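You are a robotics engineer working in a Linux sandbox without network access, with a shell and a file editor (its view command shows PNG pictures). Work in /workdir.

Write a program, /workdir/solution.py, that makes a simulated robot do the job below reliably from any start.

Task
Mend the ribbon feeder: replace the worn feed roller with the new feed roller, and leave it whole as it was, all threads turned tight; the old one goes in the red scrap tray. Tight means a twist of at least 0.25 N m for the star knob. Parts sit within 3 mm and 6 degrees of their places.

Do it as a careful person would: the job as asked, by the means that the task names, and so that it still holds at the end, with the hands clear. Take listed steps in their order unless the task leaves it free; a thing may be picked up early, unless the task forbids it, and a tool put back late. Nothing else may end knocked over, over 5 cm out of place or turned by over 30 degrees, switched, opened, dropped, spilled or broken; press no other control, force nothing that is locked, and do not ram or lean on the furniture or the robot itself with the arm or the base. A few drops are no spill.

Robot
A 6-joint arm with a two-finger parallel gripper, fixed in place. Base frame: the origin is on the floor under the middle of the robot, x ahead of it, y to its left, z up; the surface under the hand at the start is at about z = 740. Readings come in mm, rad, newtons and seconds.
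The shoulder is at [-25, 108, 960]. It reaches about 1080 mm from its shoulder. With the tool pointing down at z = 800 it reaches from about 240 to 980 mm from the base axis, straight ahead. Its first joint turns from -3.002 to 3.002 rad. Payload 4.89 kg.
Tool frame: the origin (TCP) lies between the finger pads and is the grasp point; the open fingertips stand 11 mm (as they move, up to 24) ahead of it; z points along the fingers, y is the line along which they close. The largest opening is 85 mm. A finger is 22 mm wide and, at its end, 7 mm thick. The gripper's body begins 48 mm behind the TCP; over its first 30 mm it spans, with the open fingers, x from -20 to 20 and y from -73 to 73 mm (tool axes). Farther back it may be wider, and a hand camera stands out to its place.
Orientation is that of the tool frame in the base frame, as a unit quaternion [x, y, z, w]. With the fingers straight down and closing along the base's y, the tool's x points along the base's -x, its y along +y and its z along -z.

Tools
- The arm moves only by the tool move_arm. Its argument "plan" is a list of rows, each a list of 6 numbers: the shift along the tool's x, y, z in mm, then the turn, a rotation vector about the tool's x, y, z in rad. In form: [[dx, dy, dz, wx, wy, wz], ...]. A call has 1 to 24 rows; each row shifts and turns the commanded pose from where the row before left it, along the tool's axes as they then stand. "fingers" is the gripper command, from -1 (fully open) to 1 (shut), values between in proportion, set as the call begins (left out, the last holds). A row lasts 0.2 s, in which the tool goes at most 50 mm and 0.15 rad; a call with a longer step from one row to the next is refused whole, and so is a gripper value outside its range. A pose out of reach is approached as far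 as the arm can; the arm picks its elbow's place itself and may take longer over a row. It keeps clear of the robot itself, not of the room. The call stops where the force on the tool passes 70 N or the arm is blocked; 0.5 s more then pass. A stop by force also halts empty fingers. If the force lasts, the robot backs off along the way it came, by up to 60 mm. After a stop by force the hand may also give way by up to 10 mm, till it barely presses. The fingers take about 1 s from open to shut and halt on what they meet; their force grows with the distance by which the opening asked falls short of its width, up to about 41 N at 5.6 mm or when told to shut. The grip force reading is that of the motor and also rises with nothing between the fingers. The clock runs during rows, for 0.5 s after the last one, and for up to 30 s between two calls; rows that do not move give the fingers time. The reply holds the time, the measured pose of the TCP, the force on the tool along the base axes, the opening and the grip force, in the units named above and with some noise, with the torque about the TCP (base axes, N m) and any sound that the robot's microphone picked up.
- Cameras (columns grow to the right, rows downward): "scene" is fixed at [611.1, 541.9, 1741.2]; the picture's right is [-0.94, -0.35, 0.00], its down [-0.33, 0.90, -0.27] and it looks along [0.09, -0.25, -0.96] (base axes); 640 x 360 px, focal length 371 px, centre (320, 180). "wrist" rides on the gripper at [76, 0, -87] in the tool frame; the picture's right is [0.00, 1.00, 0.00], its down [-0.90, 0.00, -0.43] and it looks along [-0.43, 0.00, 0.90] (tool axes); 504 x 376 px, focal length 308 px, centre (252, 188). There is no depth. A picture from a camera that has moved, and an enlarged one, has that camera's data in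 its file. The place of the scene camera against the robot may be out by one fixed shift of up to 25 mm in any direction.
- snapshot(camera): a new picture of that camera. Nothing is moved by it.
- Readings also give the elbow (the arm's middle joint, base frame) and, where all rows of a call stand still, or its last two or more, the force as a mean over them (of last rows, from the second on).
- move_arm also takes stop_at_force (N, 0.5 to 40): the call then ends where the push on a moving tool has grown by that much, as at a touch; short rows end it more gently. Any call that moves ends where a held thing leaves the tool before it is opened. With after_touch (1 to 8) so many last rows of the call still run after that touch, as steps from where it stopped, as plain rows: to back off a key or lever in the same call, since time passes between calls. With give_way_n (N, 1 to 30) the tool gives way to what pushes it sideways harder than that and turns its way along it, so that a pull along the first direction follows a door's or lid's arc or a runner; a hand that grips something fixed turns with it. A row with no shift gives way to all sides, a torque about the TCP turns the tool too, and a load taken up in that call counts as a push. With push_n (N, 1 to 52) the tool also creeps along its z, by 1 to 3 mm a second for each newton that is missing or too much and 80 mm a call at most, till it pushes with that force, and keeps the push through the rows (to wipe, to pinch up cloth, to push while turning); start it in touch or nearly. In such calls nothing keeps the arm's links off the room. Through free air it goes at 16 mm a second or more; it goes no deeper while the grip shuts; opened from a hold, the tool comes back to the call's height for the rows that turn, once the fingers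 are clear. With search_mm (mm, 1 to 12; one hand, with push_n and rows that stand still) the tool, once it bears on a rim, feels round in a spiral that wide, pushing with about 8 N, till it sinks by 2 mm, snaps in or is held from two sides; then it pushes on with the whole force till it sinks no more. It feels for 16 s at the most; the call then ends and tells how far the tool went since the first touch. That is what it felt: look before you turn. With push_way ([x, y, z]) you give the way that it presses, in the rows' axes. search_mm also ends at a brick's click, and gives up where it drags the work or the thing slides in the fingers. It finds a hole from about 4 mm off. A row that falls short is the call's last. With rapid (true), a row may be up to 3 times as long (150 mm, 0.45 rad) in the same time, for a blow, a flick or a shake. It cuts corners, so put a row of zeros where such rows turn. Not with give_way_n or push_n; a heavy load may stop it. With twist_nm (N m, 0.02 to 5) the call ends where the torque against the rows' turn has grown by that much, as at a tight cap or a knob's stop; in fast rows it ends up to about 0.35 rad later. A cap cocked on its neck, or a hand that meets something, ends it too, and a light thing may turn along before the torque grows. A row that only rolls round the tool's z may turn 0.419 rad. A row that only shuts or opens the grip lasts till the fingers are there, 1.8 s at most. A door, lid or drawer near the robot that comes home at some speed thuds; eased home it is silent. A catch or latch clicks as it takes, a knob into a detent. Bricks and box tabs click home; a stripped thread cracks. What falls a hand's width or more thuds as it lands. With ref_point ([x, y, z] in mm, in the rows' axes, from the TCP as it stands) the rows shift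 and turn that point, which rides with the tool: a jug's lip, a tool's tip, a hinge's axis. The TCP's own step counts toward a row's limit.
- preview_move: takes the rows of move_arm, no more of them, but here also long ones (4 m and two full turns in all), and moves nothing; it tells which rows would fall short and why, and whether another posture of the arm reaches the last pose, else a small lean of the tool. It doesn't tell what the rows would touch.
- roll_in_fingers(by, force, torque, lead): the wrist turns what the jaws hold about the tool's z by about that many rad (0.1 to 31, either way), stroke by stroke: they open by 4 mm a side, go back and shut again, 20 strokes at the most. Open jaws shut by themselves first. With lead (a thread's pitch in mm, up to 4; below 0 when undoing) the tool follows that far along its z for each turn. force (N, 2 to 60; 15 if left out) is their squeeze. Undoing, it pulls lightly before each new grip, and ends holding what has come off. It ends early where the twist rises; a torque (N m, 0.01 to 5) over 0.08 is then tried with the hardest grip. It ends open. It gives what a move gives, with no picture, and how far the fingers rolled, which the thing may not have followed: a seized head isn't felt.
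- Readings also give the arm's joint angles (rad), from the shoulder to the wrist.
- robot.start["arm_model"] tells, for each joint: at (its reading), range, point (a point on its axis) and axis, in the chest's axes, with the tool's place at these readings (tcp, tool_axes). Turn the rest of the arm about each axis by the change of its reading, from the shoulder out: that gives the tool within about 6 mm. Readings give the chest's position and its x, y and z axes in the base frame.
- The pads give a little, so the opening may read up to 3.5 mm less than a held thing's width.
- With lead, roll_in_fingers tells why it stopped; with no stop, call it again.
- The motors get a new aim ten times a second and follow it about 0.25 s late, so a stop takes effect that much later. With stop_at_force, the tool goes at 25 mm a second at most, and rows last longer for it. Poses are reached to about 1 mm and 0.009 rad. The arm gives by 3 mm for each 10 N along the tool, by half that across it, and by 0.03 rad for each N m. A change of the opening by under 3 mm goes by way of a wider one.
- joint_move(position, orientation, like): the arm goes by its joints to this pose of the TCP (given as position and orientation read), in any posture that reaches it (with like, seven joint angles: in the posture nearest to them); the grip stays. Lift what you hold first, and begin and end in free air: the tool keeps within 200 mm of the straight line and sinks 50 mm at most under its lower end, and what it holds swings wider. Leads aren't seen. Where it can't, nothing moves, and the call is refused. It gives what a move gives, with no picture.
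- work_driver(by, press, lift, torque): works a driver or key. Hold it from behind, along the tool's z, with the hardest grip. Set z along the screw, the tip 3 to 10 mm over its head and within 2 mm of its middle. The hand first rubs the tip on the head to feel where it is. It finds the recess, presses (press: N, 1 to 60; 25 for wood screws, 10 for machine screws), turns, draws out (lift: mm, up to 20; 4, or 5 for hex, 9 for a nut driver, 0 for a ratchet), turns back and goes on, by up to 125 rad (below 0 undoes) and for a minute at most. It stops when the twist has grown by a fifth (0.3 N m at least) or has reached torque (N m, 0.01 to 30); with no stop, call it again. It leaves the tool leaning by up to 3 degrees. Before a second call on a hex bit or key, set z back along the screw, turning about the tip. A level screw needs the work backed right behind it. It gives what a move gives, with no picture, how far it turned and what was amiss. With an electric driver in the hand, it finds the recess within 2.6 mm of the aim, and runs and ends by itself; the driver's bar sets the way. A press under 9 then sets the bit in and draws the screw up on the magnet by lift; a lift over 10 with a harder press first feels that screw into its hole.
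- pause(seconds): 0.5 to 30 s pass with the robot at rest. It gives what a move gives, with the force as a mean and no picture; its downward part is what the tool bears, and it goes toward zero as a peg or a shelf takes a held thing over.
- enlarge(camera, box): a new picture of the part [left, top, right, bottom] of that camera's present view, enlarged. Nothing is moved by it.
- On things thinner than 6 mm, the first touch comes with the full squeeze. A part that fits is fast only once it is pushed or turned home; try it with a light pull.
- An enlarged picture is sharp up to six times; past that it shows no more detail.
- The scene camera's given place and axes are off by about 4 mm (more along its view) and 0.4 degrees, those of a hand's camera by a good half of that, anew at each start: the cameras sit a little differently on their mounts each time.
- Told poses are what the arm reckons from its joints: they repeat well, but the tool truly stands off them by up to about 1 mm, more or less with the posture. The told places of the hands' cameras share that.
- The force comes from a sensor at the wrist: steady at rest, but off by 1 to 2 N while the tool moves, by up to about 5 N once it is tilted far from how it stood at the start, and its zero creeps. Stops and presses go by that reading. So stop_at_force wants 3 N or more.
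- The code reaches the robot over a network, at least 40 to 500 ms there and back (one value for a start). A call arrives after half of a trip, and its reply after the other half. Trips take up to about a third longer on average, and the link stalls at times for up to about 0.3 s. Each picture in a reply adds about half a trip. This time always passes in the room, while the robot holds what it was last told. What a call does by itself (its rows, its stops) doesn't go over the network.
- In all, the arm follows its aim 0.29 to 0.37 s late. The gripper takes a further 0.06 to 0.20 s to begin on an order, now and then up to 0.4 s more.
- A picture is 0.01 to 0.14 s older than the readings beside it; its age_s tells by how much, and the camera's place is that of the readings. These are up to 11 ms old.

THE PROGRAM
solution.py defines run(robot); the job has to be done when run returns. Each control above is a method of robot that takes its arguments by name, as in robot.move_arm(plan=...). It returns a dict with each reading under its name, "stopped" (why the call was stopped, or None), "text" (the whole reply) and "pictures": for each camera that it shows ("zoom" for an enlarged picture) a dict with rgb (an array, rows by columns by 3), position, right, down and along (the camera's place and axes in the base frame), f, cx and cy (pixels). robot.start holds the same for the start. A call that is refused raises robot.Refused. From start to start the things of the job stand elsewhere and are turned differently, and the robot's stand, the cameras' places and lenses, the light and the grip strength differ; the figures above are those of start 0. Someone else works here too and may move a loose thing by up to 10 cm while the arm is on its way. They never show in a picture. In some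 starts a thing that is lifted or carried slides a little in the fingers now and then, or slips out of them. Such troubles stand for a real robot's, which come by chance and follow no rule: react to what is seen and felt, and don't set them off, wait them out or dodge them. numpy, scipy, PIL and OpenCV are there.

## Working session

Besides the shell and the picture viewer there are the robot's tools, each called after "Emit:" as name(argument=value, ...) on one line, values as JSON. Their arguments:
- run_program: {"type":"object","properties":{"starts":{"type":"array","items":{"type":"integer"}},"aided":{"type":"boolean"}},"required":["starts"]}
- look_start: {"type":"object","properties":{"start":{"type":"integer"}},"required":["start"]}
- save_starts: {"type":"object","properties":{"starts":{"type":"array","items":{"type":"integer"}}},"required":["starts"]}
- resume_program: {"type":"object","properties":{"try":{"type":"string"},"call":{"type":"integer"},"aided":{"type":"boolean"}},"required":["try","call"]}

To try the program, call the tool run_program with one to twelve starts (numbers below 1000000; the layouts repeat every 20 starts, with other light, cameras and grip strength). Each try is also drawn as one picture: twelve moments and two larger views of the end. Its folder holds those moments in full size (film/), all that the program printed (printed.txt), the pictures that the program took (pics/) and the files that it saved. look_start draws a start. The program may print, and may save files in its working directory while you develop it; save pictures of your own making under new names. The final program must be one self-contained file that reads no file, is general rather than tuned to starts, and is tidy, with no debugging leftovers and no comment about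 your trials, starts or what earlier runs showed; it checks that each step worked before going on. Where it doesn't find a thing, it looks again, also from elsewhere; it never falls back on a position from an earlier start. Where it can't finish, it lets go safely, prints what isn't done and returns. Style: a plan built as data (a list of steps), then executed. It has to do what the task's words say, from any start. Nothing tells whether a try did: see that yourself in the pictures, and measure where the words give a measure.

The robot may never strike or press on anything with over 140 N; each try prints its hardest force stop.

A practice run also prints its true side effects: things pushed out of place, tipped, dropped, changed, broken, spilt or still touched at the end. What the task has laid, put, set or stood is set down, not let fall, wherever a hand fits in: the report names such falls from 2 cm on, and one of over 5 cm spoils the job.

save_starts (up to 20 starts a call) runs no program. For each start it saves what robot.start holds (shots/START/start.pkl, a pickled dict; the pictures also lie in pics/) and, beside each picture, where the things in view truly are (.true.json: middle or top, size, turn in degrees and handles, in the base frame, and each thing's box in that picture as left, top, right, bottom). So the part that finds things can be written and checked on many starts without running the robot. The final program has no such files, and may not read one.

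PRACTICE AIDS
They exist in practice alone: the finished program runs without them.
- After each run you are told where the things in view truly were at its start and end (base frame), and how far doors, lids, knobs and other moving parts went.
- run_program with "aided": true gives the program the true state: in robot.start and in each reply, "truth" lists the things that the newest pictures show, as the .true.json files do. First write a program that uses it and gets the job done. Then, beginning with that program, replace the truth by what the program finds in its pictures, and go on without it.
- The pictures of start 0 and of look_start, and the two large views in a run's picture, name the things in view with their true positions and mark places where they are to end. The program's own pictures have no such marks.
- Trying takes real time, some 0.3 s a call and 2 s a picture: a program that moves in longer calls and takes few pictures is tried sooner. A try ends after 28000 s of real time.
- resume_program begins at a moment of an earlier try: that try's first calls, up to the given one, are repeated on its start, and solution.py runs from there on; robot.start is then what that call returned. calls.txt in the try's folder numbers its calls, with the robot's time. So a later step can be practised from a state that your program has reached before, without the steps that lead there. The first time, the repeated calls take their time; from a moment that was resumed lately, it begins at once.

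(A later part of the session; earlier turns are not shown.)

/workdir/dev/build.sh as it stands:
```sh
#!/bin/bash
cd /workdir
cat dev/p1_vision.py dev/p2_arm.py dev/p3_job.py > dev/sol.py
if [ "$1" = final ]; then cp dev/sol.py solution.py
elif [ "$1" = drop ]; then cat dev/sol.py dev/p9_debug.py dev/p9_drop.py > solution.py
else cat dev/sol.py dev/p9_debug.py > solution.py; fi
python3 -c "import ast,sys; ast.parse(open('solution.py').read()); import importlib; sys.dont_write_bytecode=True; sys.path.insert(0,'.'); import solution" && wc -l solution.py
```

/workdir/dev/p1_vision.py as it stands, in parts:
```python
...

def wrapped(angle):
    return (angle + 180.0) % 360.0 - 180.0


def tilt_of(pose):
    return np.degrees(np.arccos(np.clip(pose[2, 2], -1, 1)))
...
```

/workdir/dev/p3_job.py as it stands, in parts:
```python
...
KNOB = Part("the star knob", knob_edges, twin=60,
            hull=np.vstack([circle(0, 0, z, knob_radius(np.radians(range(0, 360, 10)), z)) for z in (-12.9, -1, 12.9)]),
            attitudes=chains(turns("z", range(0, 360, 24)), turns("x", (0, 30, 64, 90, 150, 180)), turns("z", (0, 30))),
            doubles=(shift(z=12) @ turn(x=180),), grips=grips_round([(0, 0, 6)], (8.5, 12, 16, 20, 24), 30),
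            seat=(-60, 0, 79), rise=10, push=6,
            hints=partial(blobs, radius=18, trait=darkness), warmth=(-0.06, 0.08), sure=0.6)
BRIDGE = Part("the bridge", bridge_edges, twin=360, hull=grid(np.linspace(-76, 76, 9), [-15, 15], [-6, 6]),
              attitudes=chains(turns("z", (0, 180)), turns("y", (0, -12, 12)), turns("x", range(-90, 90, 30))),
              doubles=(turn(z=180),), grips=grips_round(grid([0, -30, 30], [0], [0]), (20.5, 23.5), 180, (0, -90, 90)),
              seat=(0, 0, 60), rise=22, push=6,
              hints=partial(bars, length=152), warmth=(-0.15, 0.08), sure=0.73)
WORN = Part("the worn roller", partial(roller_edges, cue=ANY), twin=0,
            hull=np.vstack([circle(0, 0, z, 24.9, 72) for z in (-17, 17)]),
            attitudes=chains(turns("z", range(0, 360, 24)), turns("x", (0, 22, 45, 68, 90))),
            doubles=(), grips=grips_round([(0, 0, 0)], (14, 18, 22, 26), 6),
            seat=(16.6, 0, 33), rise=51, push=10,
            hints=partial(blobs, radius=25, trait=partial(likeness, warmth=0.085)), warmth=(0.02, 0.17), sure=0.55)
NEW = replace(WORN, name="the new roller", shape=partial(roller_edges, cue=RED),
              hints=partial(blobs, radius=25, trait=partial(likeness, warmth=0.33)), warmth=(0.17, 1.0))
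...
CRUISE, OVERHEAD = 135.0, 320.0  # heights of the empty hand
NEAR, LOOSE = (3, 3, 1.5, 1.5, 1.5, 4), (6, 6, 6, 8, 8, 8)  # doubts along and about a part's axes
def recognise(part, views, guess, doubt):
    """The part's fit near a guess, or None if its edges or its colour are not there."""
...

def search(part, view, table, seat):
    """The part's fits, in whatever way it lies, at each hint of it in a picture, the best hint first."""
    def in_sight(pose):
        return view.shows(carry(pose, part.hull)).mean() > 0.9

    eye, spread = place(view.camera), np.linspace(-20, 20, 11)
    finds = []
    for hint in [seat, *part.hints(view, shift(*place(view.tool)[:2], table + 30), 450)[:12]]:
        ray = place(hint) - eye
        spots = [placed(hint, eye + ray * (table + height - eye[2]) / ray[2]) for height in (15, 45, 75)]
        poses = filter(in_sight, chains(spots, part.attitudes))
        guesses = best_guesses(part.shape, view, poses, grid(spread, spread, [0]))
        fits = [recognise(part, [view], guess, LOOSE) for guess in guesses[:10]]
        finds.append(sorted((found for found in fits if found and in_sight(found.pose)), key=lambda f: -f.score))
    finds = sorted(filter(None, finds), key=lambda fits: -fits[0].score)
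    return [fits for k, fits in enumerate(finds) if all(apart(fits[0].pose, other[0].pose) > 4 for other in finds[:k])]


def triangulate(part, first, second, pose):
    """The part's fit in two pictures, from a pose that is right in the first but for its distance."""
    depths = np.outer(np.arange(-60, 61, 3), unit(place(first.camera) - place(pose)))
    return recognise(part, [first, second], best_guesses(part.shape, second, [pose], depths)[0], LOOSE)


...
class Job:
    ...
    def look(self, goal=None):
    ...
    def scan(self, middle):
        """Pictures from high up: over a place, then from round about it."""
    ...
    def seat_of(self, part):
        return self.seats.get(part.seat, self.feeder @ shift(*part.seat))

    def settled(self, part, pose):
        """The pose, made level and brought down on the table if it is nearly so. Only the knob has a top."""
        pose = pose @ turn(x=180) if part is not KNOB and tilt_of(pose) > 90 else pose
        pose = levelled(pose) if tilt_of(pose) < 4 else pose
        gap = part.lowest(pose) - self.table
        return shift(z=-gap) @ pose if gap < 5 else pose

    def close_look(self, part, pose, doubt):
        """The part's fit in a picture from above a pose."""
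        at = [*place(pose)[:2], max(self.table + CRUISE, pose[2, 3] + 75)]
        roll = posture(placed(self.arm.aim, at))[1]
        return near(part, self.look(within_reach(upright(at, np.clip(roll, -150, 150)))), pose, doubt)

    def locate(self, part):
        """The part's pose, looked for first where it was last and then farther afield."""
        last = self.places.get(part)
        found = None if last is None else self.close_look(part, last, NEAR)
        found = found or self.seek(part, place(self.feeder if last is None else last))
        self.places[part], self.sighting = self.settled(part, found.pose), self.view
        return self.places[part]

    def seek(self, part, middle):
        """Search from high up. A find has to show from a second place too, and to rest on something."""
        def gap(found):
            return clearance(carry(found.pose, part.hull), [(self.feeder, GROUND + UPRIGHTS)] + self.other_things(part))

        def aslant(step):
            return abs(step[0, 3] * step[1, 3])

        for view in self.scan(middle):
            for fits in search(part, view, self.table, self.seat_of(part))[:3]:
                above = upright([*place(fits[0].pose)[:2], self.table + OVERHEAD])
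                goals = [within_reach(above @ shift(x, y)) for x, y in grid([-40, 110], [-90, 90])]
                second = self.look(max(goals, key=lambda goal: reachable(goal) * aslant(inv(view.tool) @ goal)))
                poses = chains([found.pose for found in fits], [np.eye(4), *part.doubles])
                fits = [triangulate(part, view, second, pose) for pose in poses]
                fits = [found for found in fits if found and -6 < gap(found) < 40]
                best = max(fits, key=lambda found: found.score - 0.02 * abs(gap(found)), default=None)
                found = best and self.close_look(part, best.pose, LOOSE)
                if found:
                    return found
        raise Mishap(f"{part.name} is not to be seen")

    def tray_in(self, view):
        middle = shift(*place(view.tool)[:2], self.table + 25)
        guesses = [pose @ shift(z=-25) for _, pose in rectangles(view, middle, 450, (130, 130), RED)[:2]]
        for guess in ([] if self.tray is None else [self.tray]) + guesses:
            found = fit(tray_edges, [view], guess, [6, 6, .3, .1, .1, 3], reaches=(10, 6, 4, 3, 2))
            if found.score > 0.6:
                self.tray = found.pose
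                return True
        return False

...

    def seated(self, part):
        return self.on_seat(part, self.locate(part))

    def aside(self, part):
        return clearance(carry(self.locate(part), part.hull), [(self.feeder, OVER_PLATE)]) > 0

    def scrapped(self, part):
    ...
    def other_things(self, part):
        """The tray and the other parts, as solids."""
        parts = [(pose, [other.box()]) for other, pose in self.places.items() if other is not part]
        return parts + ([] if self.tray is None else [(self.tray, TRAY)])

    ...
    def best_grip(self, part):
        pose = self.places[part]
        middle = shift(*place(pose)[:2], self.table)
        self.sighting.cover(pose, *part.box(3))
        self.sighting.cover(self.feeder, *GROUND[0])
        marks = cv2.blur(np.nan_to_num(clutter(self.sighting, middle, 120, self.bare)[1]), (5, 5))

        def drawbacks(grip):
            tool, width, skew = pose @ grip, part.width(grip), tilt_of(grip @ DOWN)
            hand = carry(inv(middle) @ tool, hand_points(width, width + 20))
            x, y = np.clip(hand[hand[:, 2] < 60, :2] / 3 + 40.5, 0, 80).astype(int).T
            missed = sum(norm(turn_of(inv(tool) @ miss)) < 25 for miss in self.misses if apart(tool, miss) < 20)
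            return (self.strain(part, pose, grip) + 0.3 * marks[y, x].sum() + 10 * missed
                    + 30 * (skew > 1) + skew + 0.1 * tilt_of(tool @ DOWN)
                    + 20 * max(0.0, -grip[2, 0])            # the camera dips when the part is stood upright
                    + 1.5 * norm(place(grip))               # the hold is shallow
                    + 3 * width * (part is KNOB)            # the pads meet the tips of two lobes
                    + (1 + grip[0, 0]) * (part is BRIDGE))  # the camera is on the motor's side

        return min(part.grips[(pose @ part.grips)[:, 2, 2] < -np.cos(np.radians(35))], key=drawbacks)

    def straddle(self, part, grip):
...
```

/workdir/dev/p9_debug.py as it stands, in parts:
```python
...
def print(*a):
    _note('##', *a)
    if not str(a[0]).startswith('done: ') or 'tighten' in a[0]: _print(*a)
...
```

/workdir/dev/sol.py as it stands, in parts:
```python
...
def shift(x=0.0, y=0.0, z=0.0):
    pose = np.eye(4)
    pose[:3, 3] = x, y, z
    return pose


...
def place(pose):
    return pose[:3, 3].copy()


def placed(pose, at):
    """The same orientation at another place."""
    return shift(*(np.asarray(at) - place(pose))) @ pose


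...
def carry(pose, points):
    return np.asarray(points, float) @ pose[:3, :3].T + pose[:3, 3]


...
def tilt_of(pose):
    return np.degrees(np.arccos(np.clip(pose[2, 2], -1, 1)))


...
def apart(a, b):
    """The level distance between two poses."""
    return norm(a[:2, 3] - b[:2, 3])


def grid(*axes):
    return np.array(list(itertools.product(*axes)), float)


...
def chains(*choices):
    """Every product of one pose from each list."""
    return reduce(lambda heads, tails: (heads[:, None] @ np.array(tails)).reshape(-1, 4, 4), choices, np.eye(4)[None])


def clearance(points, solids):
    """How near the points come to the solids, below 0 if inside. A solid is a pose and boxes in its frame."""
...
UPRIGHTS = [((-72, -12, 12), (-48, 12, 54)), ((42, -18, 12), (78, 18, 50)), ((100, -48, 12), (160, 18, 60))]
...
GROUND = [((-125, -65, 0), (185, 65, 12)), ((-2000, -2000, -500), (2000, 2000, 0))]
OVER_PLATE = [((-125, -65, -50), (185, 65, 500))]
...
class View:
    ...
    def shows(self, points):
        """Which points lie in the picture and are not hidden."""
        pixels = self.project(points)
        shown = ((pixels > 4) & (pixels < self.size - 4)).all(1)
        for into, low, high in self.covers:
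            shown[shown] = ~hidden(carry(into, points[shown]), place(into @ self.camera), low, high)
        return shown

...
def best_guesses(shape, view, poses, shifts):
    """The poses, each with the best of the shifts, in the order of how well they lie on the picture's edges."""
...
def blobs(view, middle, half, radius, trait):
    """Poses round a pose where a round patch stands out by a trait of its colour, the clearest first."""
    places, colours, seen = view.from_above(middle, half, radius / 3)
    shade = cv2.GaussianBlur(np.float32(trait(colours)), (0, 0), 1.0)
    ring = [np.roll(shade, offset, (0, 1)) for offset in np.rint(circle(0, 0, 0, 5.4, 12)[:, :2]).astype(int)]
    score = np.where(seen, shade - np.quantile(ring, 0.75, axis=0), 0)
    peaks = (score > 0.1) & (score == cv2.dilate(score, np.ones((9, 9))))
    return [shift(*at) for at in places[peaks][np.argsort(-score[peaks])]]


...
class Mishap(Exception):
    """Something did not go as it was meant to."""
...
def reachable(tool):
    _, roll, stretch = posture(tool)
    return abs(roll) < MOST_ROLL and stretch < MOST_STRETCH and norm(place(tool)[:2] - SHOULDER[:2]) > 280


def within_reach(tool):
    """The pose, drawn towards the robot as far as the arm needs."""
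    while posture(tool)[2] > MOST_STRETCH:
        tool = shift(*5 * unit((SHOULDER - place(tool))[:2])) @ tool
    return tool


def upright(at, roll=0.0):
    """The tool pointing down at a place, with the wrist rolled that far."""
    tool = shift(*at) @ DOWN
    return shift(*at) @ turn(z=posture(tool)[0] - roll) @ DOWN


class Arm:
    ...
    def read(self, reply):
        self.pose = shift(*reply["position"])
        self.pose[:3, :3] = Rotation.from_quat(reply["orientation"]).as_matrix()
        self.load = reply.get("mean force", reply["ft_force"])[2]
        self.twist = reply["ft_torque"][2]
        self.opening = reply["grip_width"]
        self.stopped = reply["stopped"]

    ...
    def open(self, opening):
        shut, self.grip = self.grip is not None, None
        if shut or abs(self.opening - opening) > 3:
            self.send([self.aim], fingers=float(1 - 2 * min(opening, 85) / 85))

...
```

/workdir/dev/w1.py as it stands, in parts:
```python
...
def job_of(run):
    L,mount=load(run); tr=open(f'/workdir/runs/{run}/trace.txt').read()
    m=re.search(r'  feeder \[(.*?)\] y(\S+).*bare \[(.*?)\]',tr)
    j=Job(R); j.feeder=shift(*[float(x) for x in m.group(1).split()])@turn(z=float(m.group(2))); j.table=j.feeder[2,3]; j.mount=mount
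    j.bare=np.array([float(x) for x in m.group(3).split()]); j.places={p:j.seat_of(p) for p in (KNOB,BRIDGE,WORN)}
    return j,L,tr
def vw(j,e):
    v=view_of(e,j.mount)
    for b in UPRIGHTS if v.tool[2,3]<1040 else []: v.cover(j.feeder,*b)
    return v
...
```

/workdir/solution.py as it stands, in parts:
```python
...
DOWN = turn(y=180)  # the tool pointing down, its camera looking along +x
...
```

View /tmp/a.png

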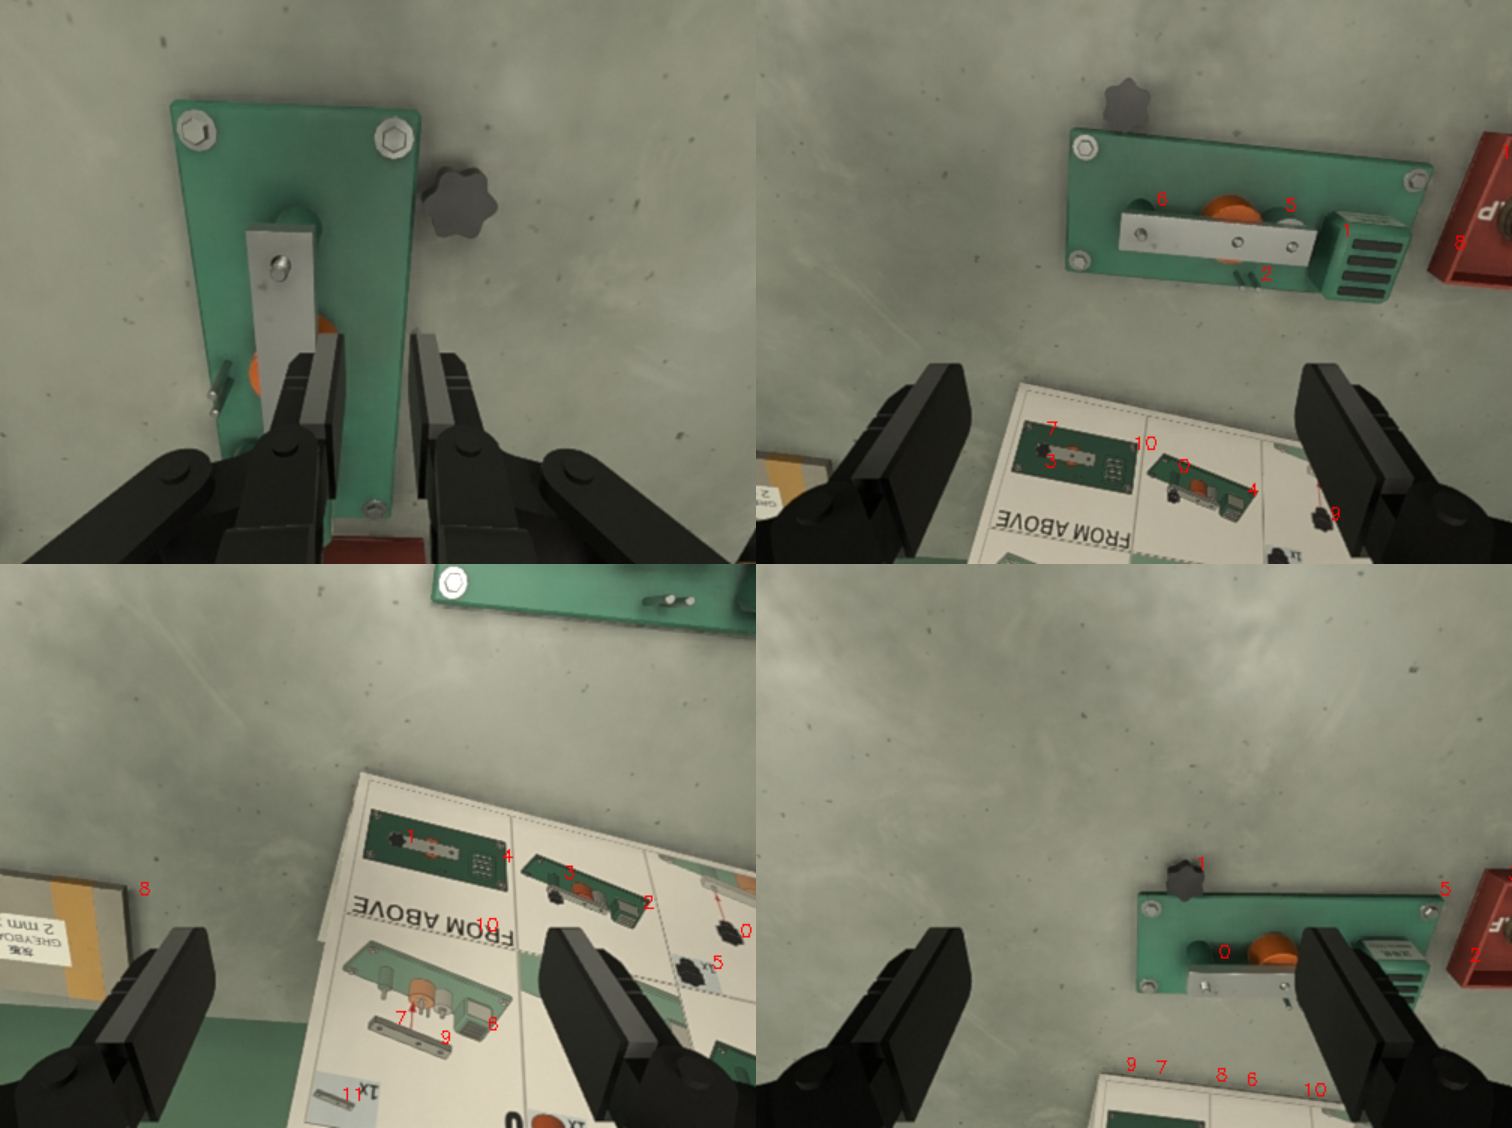

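```bash
cd /workdir; python3 - <<'EOF'
p='dev/p1_vision.py'; s=open(p).read()
s=s.replace("np.quantile(ring, 0.75, axis=0)","np.quantile(ring, 0.6, axis=0)")
open(p,'w').write(s)
p='dev/p3_job.py'; s=open(p).read()
old=s[s.index('def search('):s.index('def triangulate(')]
new='''def search(part, view, table, seat, last):
    """The part's fits, in whatever way it lies, at each hint of it in a picture. Clear finds and
    those near its last place come first."""
    def in_sight(pose):
        return view.shows(carry(pose, part.hull)).mean() > 0.9

    eye, spread = place(view.camera), np.linspace(-20, 20, 11)
    hints = part.hints(view, shift(*place(view.tool)[:2], table + 30), 450)
    order = np.argsort([rank + apart(hint, last) / 25 for rank, hint in enumerate(hints)])
    finds = []
    for hint in [seat] + [hints[k] for k in order[:12]]:
        ray = place(hint) - eye
        spots = [placed(hint, eye + ray * (table + height - eye[2]) / ray[2]) for height in (15, 45, 75)]
        poses = filter(in_sight, chains(spots, part.attitudes))
        guesses = best_guesses(part.shape, view, poses, grid(spread, spread, [0]))
        fits = [recognise(part, [view], guess, LOOSE) for guess in guesses[:10]]
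        finds.append(sorted((found for found in fits if found and in_sight(found.pose)), key=lambda f: -f.score))
    finds = sorted(filter(None, finds), key=lambda fits: apart(fits[0].pose, last) / 2000 - fits[0].score)
    return [fits for k, fits in enumerate(finds) if all(apart(fits[0].pose, other[0].pose) > 4 for other in finds[:k])]


'''
s=s.replace(old,new)
old=s[s.index('    def locate('):s.index('    def tray_in(')]
new='''    def locate(self, part):
        """The part's pose, looked for first where it was last and then farther afield."""
        last = self.places.get(part, self.feeder)
        found = (part in self.places and self.close_look(part, last, NEAR)) or self.seek(part, last)
        self.places[part], self.sighting = self.settled(part, found.pose), self.view
        return self.places[part]

    def look_aslant(self, first, pose):
        """A picture of a pose from high up, taken from well to the side of the first, both ways."""
        above = upright([*place(pose)[:2], self.table + OVERHEAD])
        goals = [within_reach(above @ shift(x, y)) for x, y in grid([-40, 110], [-90, 90])]
        return self.look(max(goals, key=lambda goal: reachable(goal) * abs(place(inv(first.tool) @ goal)[:2].prod())))

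    def seek(self, part, last):
        """Search from high up. A find has to show from a second place too, and to rest on something."""
        def gap(found):
            return clearance(carry(found.pose, part.hull), [(self.feeder, GROUND + UPRIGHTS)] + self.other_things(part))

        for view in self.scan(place(last)):
            for fits in search(part, view, self.table, self.seat_of(part), last)[:3]:
                second = self.look_aslant(view, fits[0].pose)
                poses = chains([found.pose for found in fits], [np.eye(4), *part.doubles])
                fits = filter(None, (triangulate(part, view, second, pose) for pose in poses))
                fits = [found for found in fits if -6 < gap(found) < (40 if self.over_plate(part, found.pose) else 10)]
                best = max(fits, key=lambda found: found.score - 0.02 * abs(gap(found)), default=None)
                found = best and self.close_look(part, best.pose, LOOSE)
                if found:
                    return found
        raise Mishap(f"{part.name} is not to be seen")

'''
s=s.replace(old,new)
s=s.replace('''    def seated(self, part):
''','''    def over_plate(self, part, pose):
        return clearance(carry(pose, part.hull), [(self.feeder, OVER_PLATE)]) < 0

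    def seated(self, part):
''')
s=s.replace('''        return clearance(carry(self.locate(part), part.hull), [(self.feeder, OVER_PLATE)]) > 0
''','''        return not self.over_plate(part, self.locate(part))
''')
open(p,'w').write(s)
EOF
dev/build.sh; awk 'length>120{print FILENAME": "FNR}' dev/sol.py
cat > dev/x4.py <<'EOF'
# pairs of overhead pictures: true and false finds after triangulation
from w1 import *
import glob
N={'star knob':KNOB,'roller bridge':BRIDGE,'worn feed roller':WORN,'new feed roller':NEW}
def pair(run,name,a,b):
    j,L,tr=job_of(run); part=N[name]; j.places={}
    t=[t for e in (L[a],L[b],L[a-1]) for t in e['truth'] if t['name']==name]
    c=np.array(t[0]['centre']) if t else np.zeros(3)
    v,w=vw(j,L[a]),vw(j,L[b]); out=[]; t0=time.time()
    gap=lambda f: clearance(carry(f.pose,part.hull),[(j.feeder,GROUND+UPRIGHTS)])
    for k,fits in enumerate(search(part,v,j.table,j.seat_of(part),v.tool)[:5]):
        first=fits[0]
        poses=chains([f.pose for f in fits],[np.eye(4),*part.doubles])
        fs=[f for f in (triangulate(part,v,w,p) for p in poses) if f]
        ok=[f for f in fs if -6<gap(f)<(40 if j.over_plate(part,f.pose) else 10)]
        best=max(ok,key=lambda f:f.score-.02*abs(gap(f)),default=None)
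        tag='*' if norm((place(first.pose)-c)[:2])<25 else ''
        out.append('%s%.2f'%(tag,first.score)+(' -> %s%.2f %s t%.0f'%('' if norm(place(best.pose)-c)<8 else 'FALSE ',best.score,(place(best.pose)-c).round(0),tilt_of(best.pose)) if best else ' (%d)'%len(fs)))
    print(run,name,a,b,'%.0fs'%(time.time()-t0),*out,sep=' | ',flush=True)
if __name__=='__main__':
    jobs=[]
    for d in ['022_start36','020_start2','021_start5','019_start0','019_start1','019_start5','018_start21']:
        tr=open(f'runs/{d}/trace.txt').read().split('\n'); name=None; pic=None; want=None
        for l in tr:
            if l.startswith('> seek'): name={'the star knob':'star knob','the bridge':'roller bridge','the worn roller':'worn feed roller','the new roller':'new feed roller'}[l[7:]]
            m=re.match(r'\d+ PIC (\d+) wrist',l)
            if m:
                if want is not None: jobs.append((d,name,want,int(m.group(1)))); want=None
                pic=int(m.group(1))
            if l.startswith('  search') and '|' in l: want=pic
    seen={}
    jobs=[x for x in jobs if seen.setdefault(x[:2],[]).append(1) or len(seen[x[:2]])<=4]
    for x in jobs[int(sys.argv[1])::2]: pair(*x)
EOF
export OMP_NUM_THREADS=1; timeout 560 python3 dev/x4.py 0 > /tmp/a.txt & timeout 560 python3 dev/x4.py 1 > /tmp/b.txt; wait; sort /tmp/a.txt /tmp/b.txt
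```

```text
1324 solution.py
018_start21 | new feed roller | 80 | 81 | 7s | *0.97 -> 0.97 [1. 0. 1.] t1 | 0.59 (0) | 0.56 (0) | 0.56 (0)
018_start21 | roller bridge | 37 | 38 | 6s | *1.00 -> FALSE 0.99 [12.  3.  3.] t49 | *0.96 -> 0.96 [1. 1. 1.] t89 | 0.82 (0) | 0.78 (0)
018_start21 | roller bridge | 58 | 59 | 6s | *0.98 -> 0.98 [1. 1. 2.] t91 | 0.89 (0) | 0.74 (0)
018_start21 | roller bridge | 70 | 71 | 3s | *0.97 -> 0.97 [1. 1. 3.] t88
018_start21 | roller bridge | 95 | 96 | 6s | *1.00 -> 1.00 [1. 1. 1.] t1 | 0.75 (0)
019_start0 | new feed roller | 69 | 70 | 6s | 0.59 (0) | 0.57 (0)
019_start0 | new feed roller | 72 | 73 | 4s | *0.94 -> 0.90 [1. 1. 1.] t2
019_start0 | new feed roller | 80 | 81 | 7s | *0.98 -> 0.96 [0. 0. 3.] t1 | 0.61 (0) | 0.55 (0)
019_start0 | roller bridge | 50 | 51 | 6s | *1.00 -> 0.95 [1. 1. 1.] t2 | 0.87 (0)
019_start0 | roller bridge | 95 | 96 | 5s | *1.00 -> 0.96 [1. 1. 1.] t3 | 0.78 (0)
019_start0 | star knob | 12 | 13 | 22s | 0.67 (0) | 0.82 (0) | 0.63 (0) | 0.62 (0)
019_start0 | star knob | 16 | 17 | 18s | *0.75 (0) | 0.60 (0)
019_start0 | star knob | 20 | 21 | 21s | 0.73 (0) | 0.69 (0) | 0.66 (0) | 0.74 (0) | 0.61 (0)
019_start0 | star knob | 24 | 25 | 13s | *0.92 (0) | 0.72 (0) | 0.60 (0)
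019_start0 | worn feed roller | 60 | 61 | 5s | *0.95 -> 0.82 [1. 1. 0.] t1
019_start1 | new feed roller | 48 | 49 | 7s | *0.97 -> 0.96 [ 0. -1.  2.] t1 | 0.56 (0) | 0.56 (0)
019_start1 | new feed roller | 56 | 57 | 7s | 0.98 -> FALSE 0.97 [785. 265. 758.] t1 | 0.57 (0) | 0.56 (0)
019_start1 | roller bridge | 29 | 30 | 6s | *1.00 -> 0.99 [ 1. -1.  1.] t1 | 0.78 (0)
019_start1 | roller bridge | 71 | 72 | 6s | *1.00 -> 0.98 [ 1. -1.  0.] t1 | 0.83 (0) | 0.73 (0)
019_start1 | star knob | 12 | 13 | 26s | 0.74 (0) | *0.73 -> FALSE 0.61 [ 4. -7. -4.] t39 | 0.84 -> FALSE 0.60 [247. 156.   1.] t94 | 0.68 (0) | 0.73 (0)
019_start1 | star knob | 16 | 17 | 19s | 0.68 (0) | 0.66 (0) | 0.65 (0) | *0.68 -> 0.68 [ 0. -1. -0.] t20 | 0.71 (0)
019_start1 | star knob | 20 | 21 | 20s | *0.93 -> 0.88 [ 0. -1.  1.] t89 | 0.81 (0) | 0.77 (0) | 0.71 (0) | 0.69 (0)
019_start1 | star knob | 81 | 82 | 15s | *0.90 -> 0.92 [ 0. -1.  1.] t88 | 0.83 (3) | 0.79 (0) | 0.70 (0) | 0.74 (0)
019_start1 | worn feed roller | 39 | 40 | 3s | *0.97 -> 0.82 [ 1. -1.  1.] t28
019_start5 | new feed roller | 42 | 43 | 6s | 0.63 (0) | 0.56 (0)
019_start5 | new feed roller | 46 | 47 | 4s | 0.76 (0) | 0.65 (0)
019_start5 | new feed roller | 49 | 50 | 3s | *0.98 -> 0.97 [-1. -0.  1.] t1
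019_start5 | new feed roller | 57 | 58 | 3s | *0.99 -> 0.89 [-1. -1.  0.] t30
019_start5 | roller bridge | 102 | 103 | 4s | 0.85 (0) | 0.76 (0) | 0.74 (0)
019_start5 | roller bridge | 21 | 22 | 6s | *1.00 -> 0.99 [-0. -1. -0.] t1 | 0.96 (0) | 0.86 (0)
019_start5 | roller bridge | 76 | 77 | 4s | 0.85 (0) | *0.73 (0) | *0.74 (0) | 0.75 (0)
019_start5 | roller bridge | 89 | 90 | 4s | *0.75 (0) | 0.78 (0)
019_start5 | star knob | 12 | 13 | 23s | *0.99 -> 0.88 [-2. -1.  1.] t65 | 0.83 (0) | 0.82 (0) | 0.70 (0) | 0.72 (0)
019_start5 | worn feed roller | 31 | 32 | 4s | 0.61 (0) | 0.65 (0)
019_start5 | worn feed roller | 33 | 34 | 4s | *0.95 -> 0.95 [-1. -0.  0.] t0
020_start2 | new feed roller | 27 | 28 | 6s | 0.59 (0) | 0.55 (0)
020_start2 | new feed roller | 30 | 31 | 4s | *0.97 -> 0.92 [-1. -0.  2.] t2
020_start2 | star knob | 11 | 12 | 17s | *1.00 -> 0.92 [-1. -0.  0.] t180 | 0.65 (0)
020_start2 | star knob | 52 | 53 | 22s | *0.93 -> 0.91 [-1. -0.  1.] t69 | 0.71 (0) | 0.82 (0) | 0.61 (0) | 0.65 (0)
020_start2 | star knob | 60 | 61 | 25s | *0.96 -> 0.91 [-1. -0.  1.] t1 | 0.69 (0) | 0.80 (0) | 0.63 (0)
020_start2 | star knob | 7 | 8 | 22s | 0.73 (0) | 0.65 (0) | 0.73 (0) | 0.75 (0) | 0.71 (0)
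021_start5 | new feed roller | 36 | 37 | 7s | *1.00 -> 0.95 [-0. -0.  0.] t0 | 0.58 (0) | 0.57 (0)
021_start5 | roller bridge | 15 | 16 | 5s | *0.99 -> 0.99 [ 4. -0.  1.] t72 | *0.99 -> 0.99 [-1. -1.  1.] t90 | 0.77 (0)
021_start5 | roller bridge | 23 | 24 | 6s | *1.00 -> 0.99 [-1. -0. -0.] t1 | 0.74 (0)
021_start5 | star knob | 11 | 12 | 20s | *0.93 -> 0.95 [-1. -1. -2.] t65 | 0.71 (0) | 0.65 (0) | 0.71 (0) | 0.82 (0)
021_start5 | star knob | 7 | 8 | 22s | 0.84 (0) | 0.83 (0) | 0.82 (0) | 0.71 (0) | 0.65 (0)
021_start5 | worn feed roller | 27 | 28 | 4s | *0.89 -> 0.87 [-1. -0. -0.] t1 | 0.56 (0) | 0.69 (0)
022_start36 | new feed roller | 25 | 26 | 5s | 0.61 (0) | 0.56 (0)
022_start36 | new feed roller | 28 | 29 | 4s | *0.99 -> 0.95 [-1. -0.  1.] t2
022_start36 | star knob | 49 | 50 | 24s | *0.75 (0) | 0.75 (0) | 0.72 (0) | 0.81 (0) | 0.78 (0)
022_start36 | star knob | 53 | 54 | 16s | 0.77 (0) | *0.70 -> 0.70 [1. 1. 1.] t16 | 0.76 (0) | 0.66 (0) | 0.65 (0)
```

```bash
cd /workdir; python3 - <<'EOF'
p='dev/p3_job.py'; s=open(p).read()
s=s.replace('''    return recognise(part, [first, second], best_guesses(part.shape, second, [pose], depths)[0], LOOSE)
''','''    found = recognise(part, [first, second], best_guesses(part.shape, second, [pose], depths)[0], LOOSE)
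    return found if found and found.score > part.sure + 0.04 else None
''')
s=s.replace('''        return min(part.grips[(pose @ part.grips)[:, 2, 2] < -np.cos(np.radians(35))], key=drawbacks)
''','''        leans = np.array([tilt_of(tool) for tool in pose @ part.grips @ DOWN])
        return min(part.grips[leans < max(35, leans.min() + 3)], key=drawbacks)
''')
open(p,'w').write(s)
EOF
dev/build.sh final; awk 'length>120{print FILENAME": "FNR}' solution.py; python3 -m pyflakes solution.py 2>&1 | head; grep -n "open(\|truth\|pickle\|import" solution.py; python3 - <<'EOF'
import ast,re
src=open('/workdir/solution.py').read(); t=ast.parse(src)
names=[n.name for n in ast.walk(t) if isinstance(n,(ast.FunctionDef,ast.ClassDef))]+[x.id for n in t.body if isinstance(n,ast.Assign) for tg in n.targets for x in ast.walk(tg) if isinstance(x,ast.Name)]
print('used once:',[n for n in names if len(re.findall(r'\b'+n+r'\b',src))<2])
EOF
sed -n '620,760p' solution.py; md5sum solution.py
```

```text
1259 solution.py
python3.13: No module named pyflakes
7:import itertools
8:from dataclasses import dataclass, replace
9:from functools import partial, reduce
10:from typing import Callable
12:import cv2
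13:import numpy as np
14:from numpy.linalg import inv, norm
15:from scipy.spatial.transform import Rotation
613:    def open(self, opening):
787:                self.arm.open(85)
972:        self.arm.open(part.width(grip) + 20)
1073:            self.arm.open(self.arm.opening + 18)
1130:            self.arm.open(self.arm.opening + 16)
1159:            self.arm.open(self.arm.opening + 16)
used once: ['wrapped']
        self.grip = self.opening


# ------------------------------------------------------------------ the parts

@dataclass(frozen=True, eq=False)
class Part:
    """A loose part. Its origin is its middle, and z points up as it sits in the feeder."""
    name: str
    shape: Callable
    hull: np.ndarray       # points that span it
    twin: float            # the turn about z after which it looks the same; 0 if it is round
    attitudes: np.ndarray  # the ways in which it may lie at a hint
    doubles: tuple         # other poses, from its own, for which one picture may mistake it
    grips: np.ndarray      # the tool's poses on it, the plainest first
    seat: tuple            # its place in the feeder
    rise: float            # how far above its seat it leaves its pins
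    push: float            # the force that takes it over their chamfers, N
    hints: Callable        # finds poses in a picture near which it may lie
    warmth: tuple          # the range of its tint, from green or blue to red
    sure: float            # the score from which a fit counts

    def box(self, margin=0.0):
        return self.hull.min(0) - margin, self.hull.max(0) + margin

    def lowest(self, pose):
        return carry(pose, self.hull)[:, 2].min()

    def width(self, grip):
        return np.ptp(self.hull @ grip[:3, 1])

    def turned(self, pose):
        """The pose, turned about its own axis in each way that leaves the part the same."""
        return chains([pose], turns("z", range(0, 360, self.twin or 6)))


def grips_round(cores, holds, spin_step, rolls=(0,)):
    """Grips from all sides on points in a part, with the TCP these distances short of them."""
    return chains([shift(*core) for core in cores], turns("z", range(0, 360, spin_step)), turns("x", rolls),
                  turns("y", range(0, 360, 10)), [shift(z=hold) @ DOWN for hold in holds])


KNOB = Part("the star knob", knob_edges, twin=60,
            hull=np.vstack([circle(0, 0, z, knob_radius(np.radians(range(0, 360, 10)), z)) for z in (-12.9, -1, 12.9)]),
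            attitudes=chains(turns("z", range(0, 360, 24)), turns("x", (0, 30, 64, 90, 150, 180)), turns("z", (0, 30))),
            doubles=(shift(z=12) @ turn(x=180),), grips=grips_round([(0, 0, 6)], (8.5, 12, 16, 20, 24), 30),
            seat=(-60, 0, 79), rise=10, push=6,
            hints=partial(blobs, radius=18, trait=darkness), warmth=(-0.06, 0.08), sure=0.6)
BRIDGE = Part("the bridge", bridge_edges, twin=360, hull=grid(np.linspace(-76, 76, 9), [-15, 15], [-6, 6]),
              attitudes=chains(turns("z", (0, 180)), turns("y", (0, -12, 12)), turns("x", range(-90, 90, 30))),
              doubles=(turn(z=180),), grips=grips_round(grid([0, -30, 30], [0], [0]), (20.5, 23.5), 180, (0, -90, 90)),
              seat=(0, 0, 60), rise=22, push=6,
              hints=partial(bars, length=152), warmth=(-0.15, 0.08), sure=0.73)
WORN = Part("the worn roller", partial(roller_edges, cue=ANY), twin=0,
            hull=np.vstack([circle(0, 0, z, 24.9, 72) for z in (-17, 17)]),
            attitudes=chains(turns("z", range(0, 360, 24)), turns("x", (0, 22, 45, 68, 90))),
            doubles=(), grips=grips_round([(0, 0, 0)], (14, 18, 22, 26), 6),
            seat=(16.6, 0, 33), rise=51, push=10,
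            hints=partial(blobs, radius=25, trait=partial(likeness, warmth=0.085)), warmth=(0.02, 0.17), sure=0.55)
NEW = replace(WORN, name="the new roller", shape=partial(roller_edges, cue=RED),
              hints=partial(blobs, radius=25, trait=partial(likeness, warmth=0.33)), warmth=(0.17, 1.0))

LEAD_IN = 7.4   # the knob's height above its seat where the thread begins
STROKE = 240.0  # of the wrist on the knob: a whole number of lobes
CLIMB = 1.25 * STROKE / 360  # of the knob in one stroke
TIGHT = 0.55    # N m, well above the twist asked for
CARRY = 90.0    # the height of a carried part's underside above the table
CRUISE, OVERHEAD = 135.0, 320.0  # heights of the empty hand
NEAR, LOOSE = (3, 3, 1.5, 1.5, 1.5, 4), (6, 6, 6, 8, 8, 8)  # doubts along and about a part's axes


def recognise(part, views, guess, doubt):
    """The part's fit near a guess, or None if its edges or its colour are not there."""
    found = fit(part.shape, views, guess, np.multiply(doubt, [1, 1, 1, 1, 1, part.twin > 0]), guess)
    colours = views[-1].sample(views[-1].project(carry(found.pose, 0.7 * part.hull))[None])
    if found.score < part.sure or not part.warmth[0] < np.median(tint(colours, WARM)) < part.warmth[1]:
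        return None
    freer = recognise(part, views, found.pose, LOOSE) if doubt is NEAR and found.score < 0.85 else None
    return freer if freer and freer.score > found.score + 0.1 else found


def near(part, view, guess, doubt):
    """Look for the part close to a guessed pose."""
    if part is KNOB:
        poses = chains([guess], turns("z", range(0, 60, 10)))
        guess = best_guesses(part.shape, view, poses, grid([-2, 0, 2], [-2, 0, 2], [0]))[0]
    return recognise(part, [view], guess, doubt)


def search(part, view, table, seat, last):
    """The part's fits, in whatever way it lies, at each hint of it in a picture. Clear finds and
    those near its last place come first."""
    def in_sight(pose):
        return view.shows(carry(pose, part.hull)).mean() > 0.9

    eye, spread = place(view.camera), np.linspace(-20, 20, 11)
    hints = part.hints(view, shift(*place(view.tool)[:2], table + 30), 450)
    order = np.argsort([rank + apart(hint, last) / 25 for rank, hint in enumerate(hints)])
    finds = []
    for hint in [seat] + [hints[k] for k in order[:12]]:
        ray = place(hint) - eye
        spots = [placed(hint, eye + ray * (table + height - eye[2]) / ray[2]) for height in (15, 45, 75)]
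        poses = filter(in_sight, chains(spots, part.attitudes))
        guesses = best_guesses(part.shape, view, poses, grid(spread, spread, [0]))
        fits = [recognise(part, [view], guess, LOOSE) for guess in guesses[:10]]
        finds.append(sorted((found for found in fits if found and in_sight(found.pose)), key=lambda f: -f.score))
    finds = sorted(filter(None, finds), key=lambda fits: apart(fits[0].pose, last) / 2000 - fits[0].score)
    return [fits for k, fits in enumerate(finds) if all(apart(fits[0].pose, other[0].pose) > 4 for other in finds[:k])]


def triangulate(part, first, second, pose):
    """The part's fit in two pictures, from a pose that is right in the first but for its distance."""
    depths = np.outer(np.arange(-60, 61, 3), unit(place(first.camera) - place(pose)))
    found = recognise(part, [first, second], best_guesses(part.shape, second, [pose], depths)[0], LOOSE)
    return found if found and found.score > part.sure + 0.04 else None


# ------------------------------------------------------------------ the job

class Job:
    """What is known of the bench, and the skills that the plan's steps are made of."""

    def __init__(self, robot):
        self.robot, self.arm = robot, Arm(robot)
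        self.table = ROUGH_TABLE_Z
        self.mount = np.zeros(6)
        self.scene = self.feeder = self.tray = self.bare = None
        self.view = None      # the newest picture
        self.sighting = None  # the picture in which a part was last found
        self.places = {}      # where each part was last seen or put
        self.seats = {}       # where the parts were seen to sit before they were taken off
        self.spots = []       # free places on the table
        self.misses = []      # the tool's poses in grips that came to nothing
        self.held = self.in_hand = None
        self.tight = False

    # ---- getting about and looking

    def clear_of_feeder(self, tool):
        """The pose, lifted till the hand and what it holds pass over the feeder."""
        if self.held:
6a475eb6ebf8c7a6c04e7df71c04c976  solution.py
```

```bash
cd /workdir; python3 - <<'EOF'
p='dev/p1_vision.py'; s=open(p).read()
s=s.replace('''def wrapped(angle):
    return (angle + 180.0) % 360.0 - 180.0


''','')
open(p,'w').write(s)
EOF
dev/build.sh drop
```

```text
1349 solution.py
```

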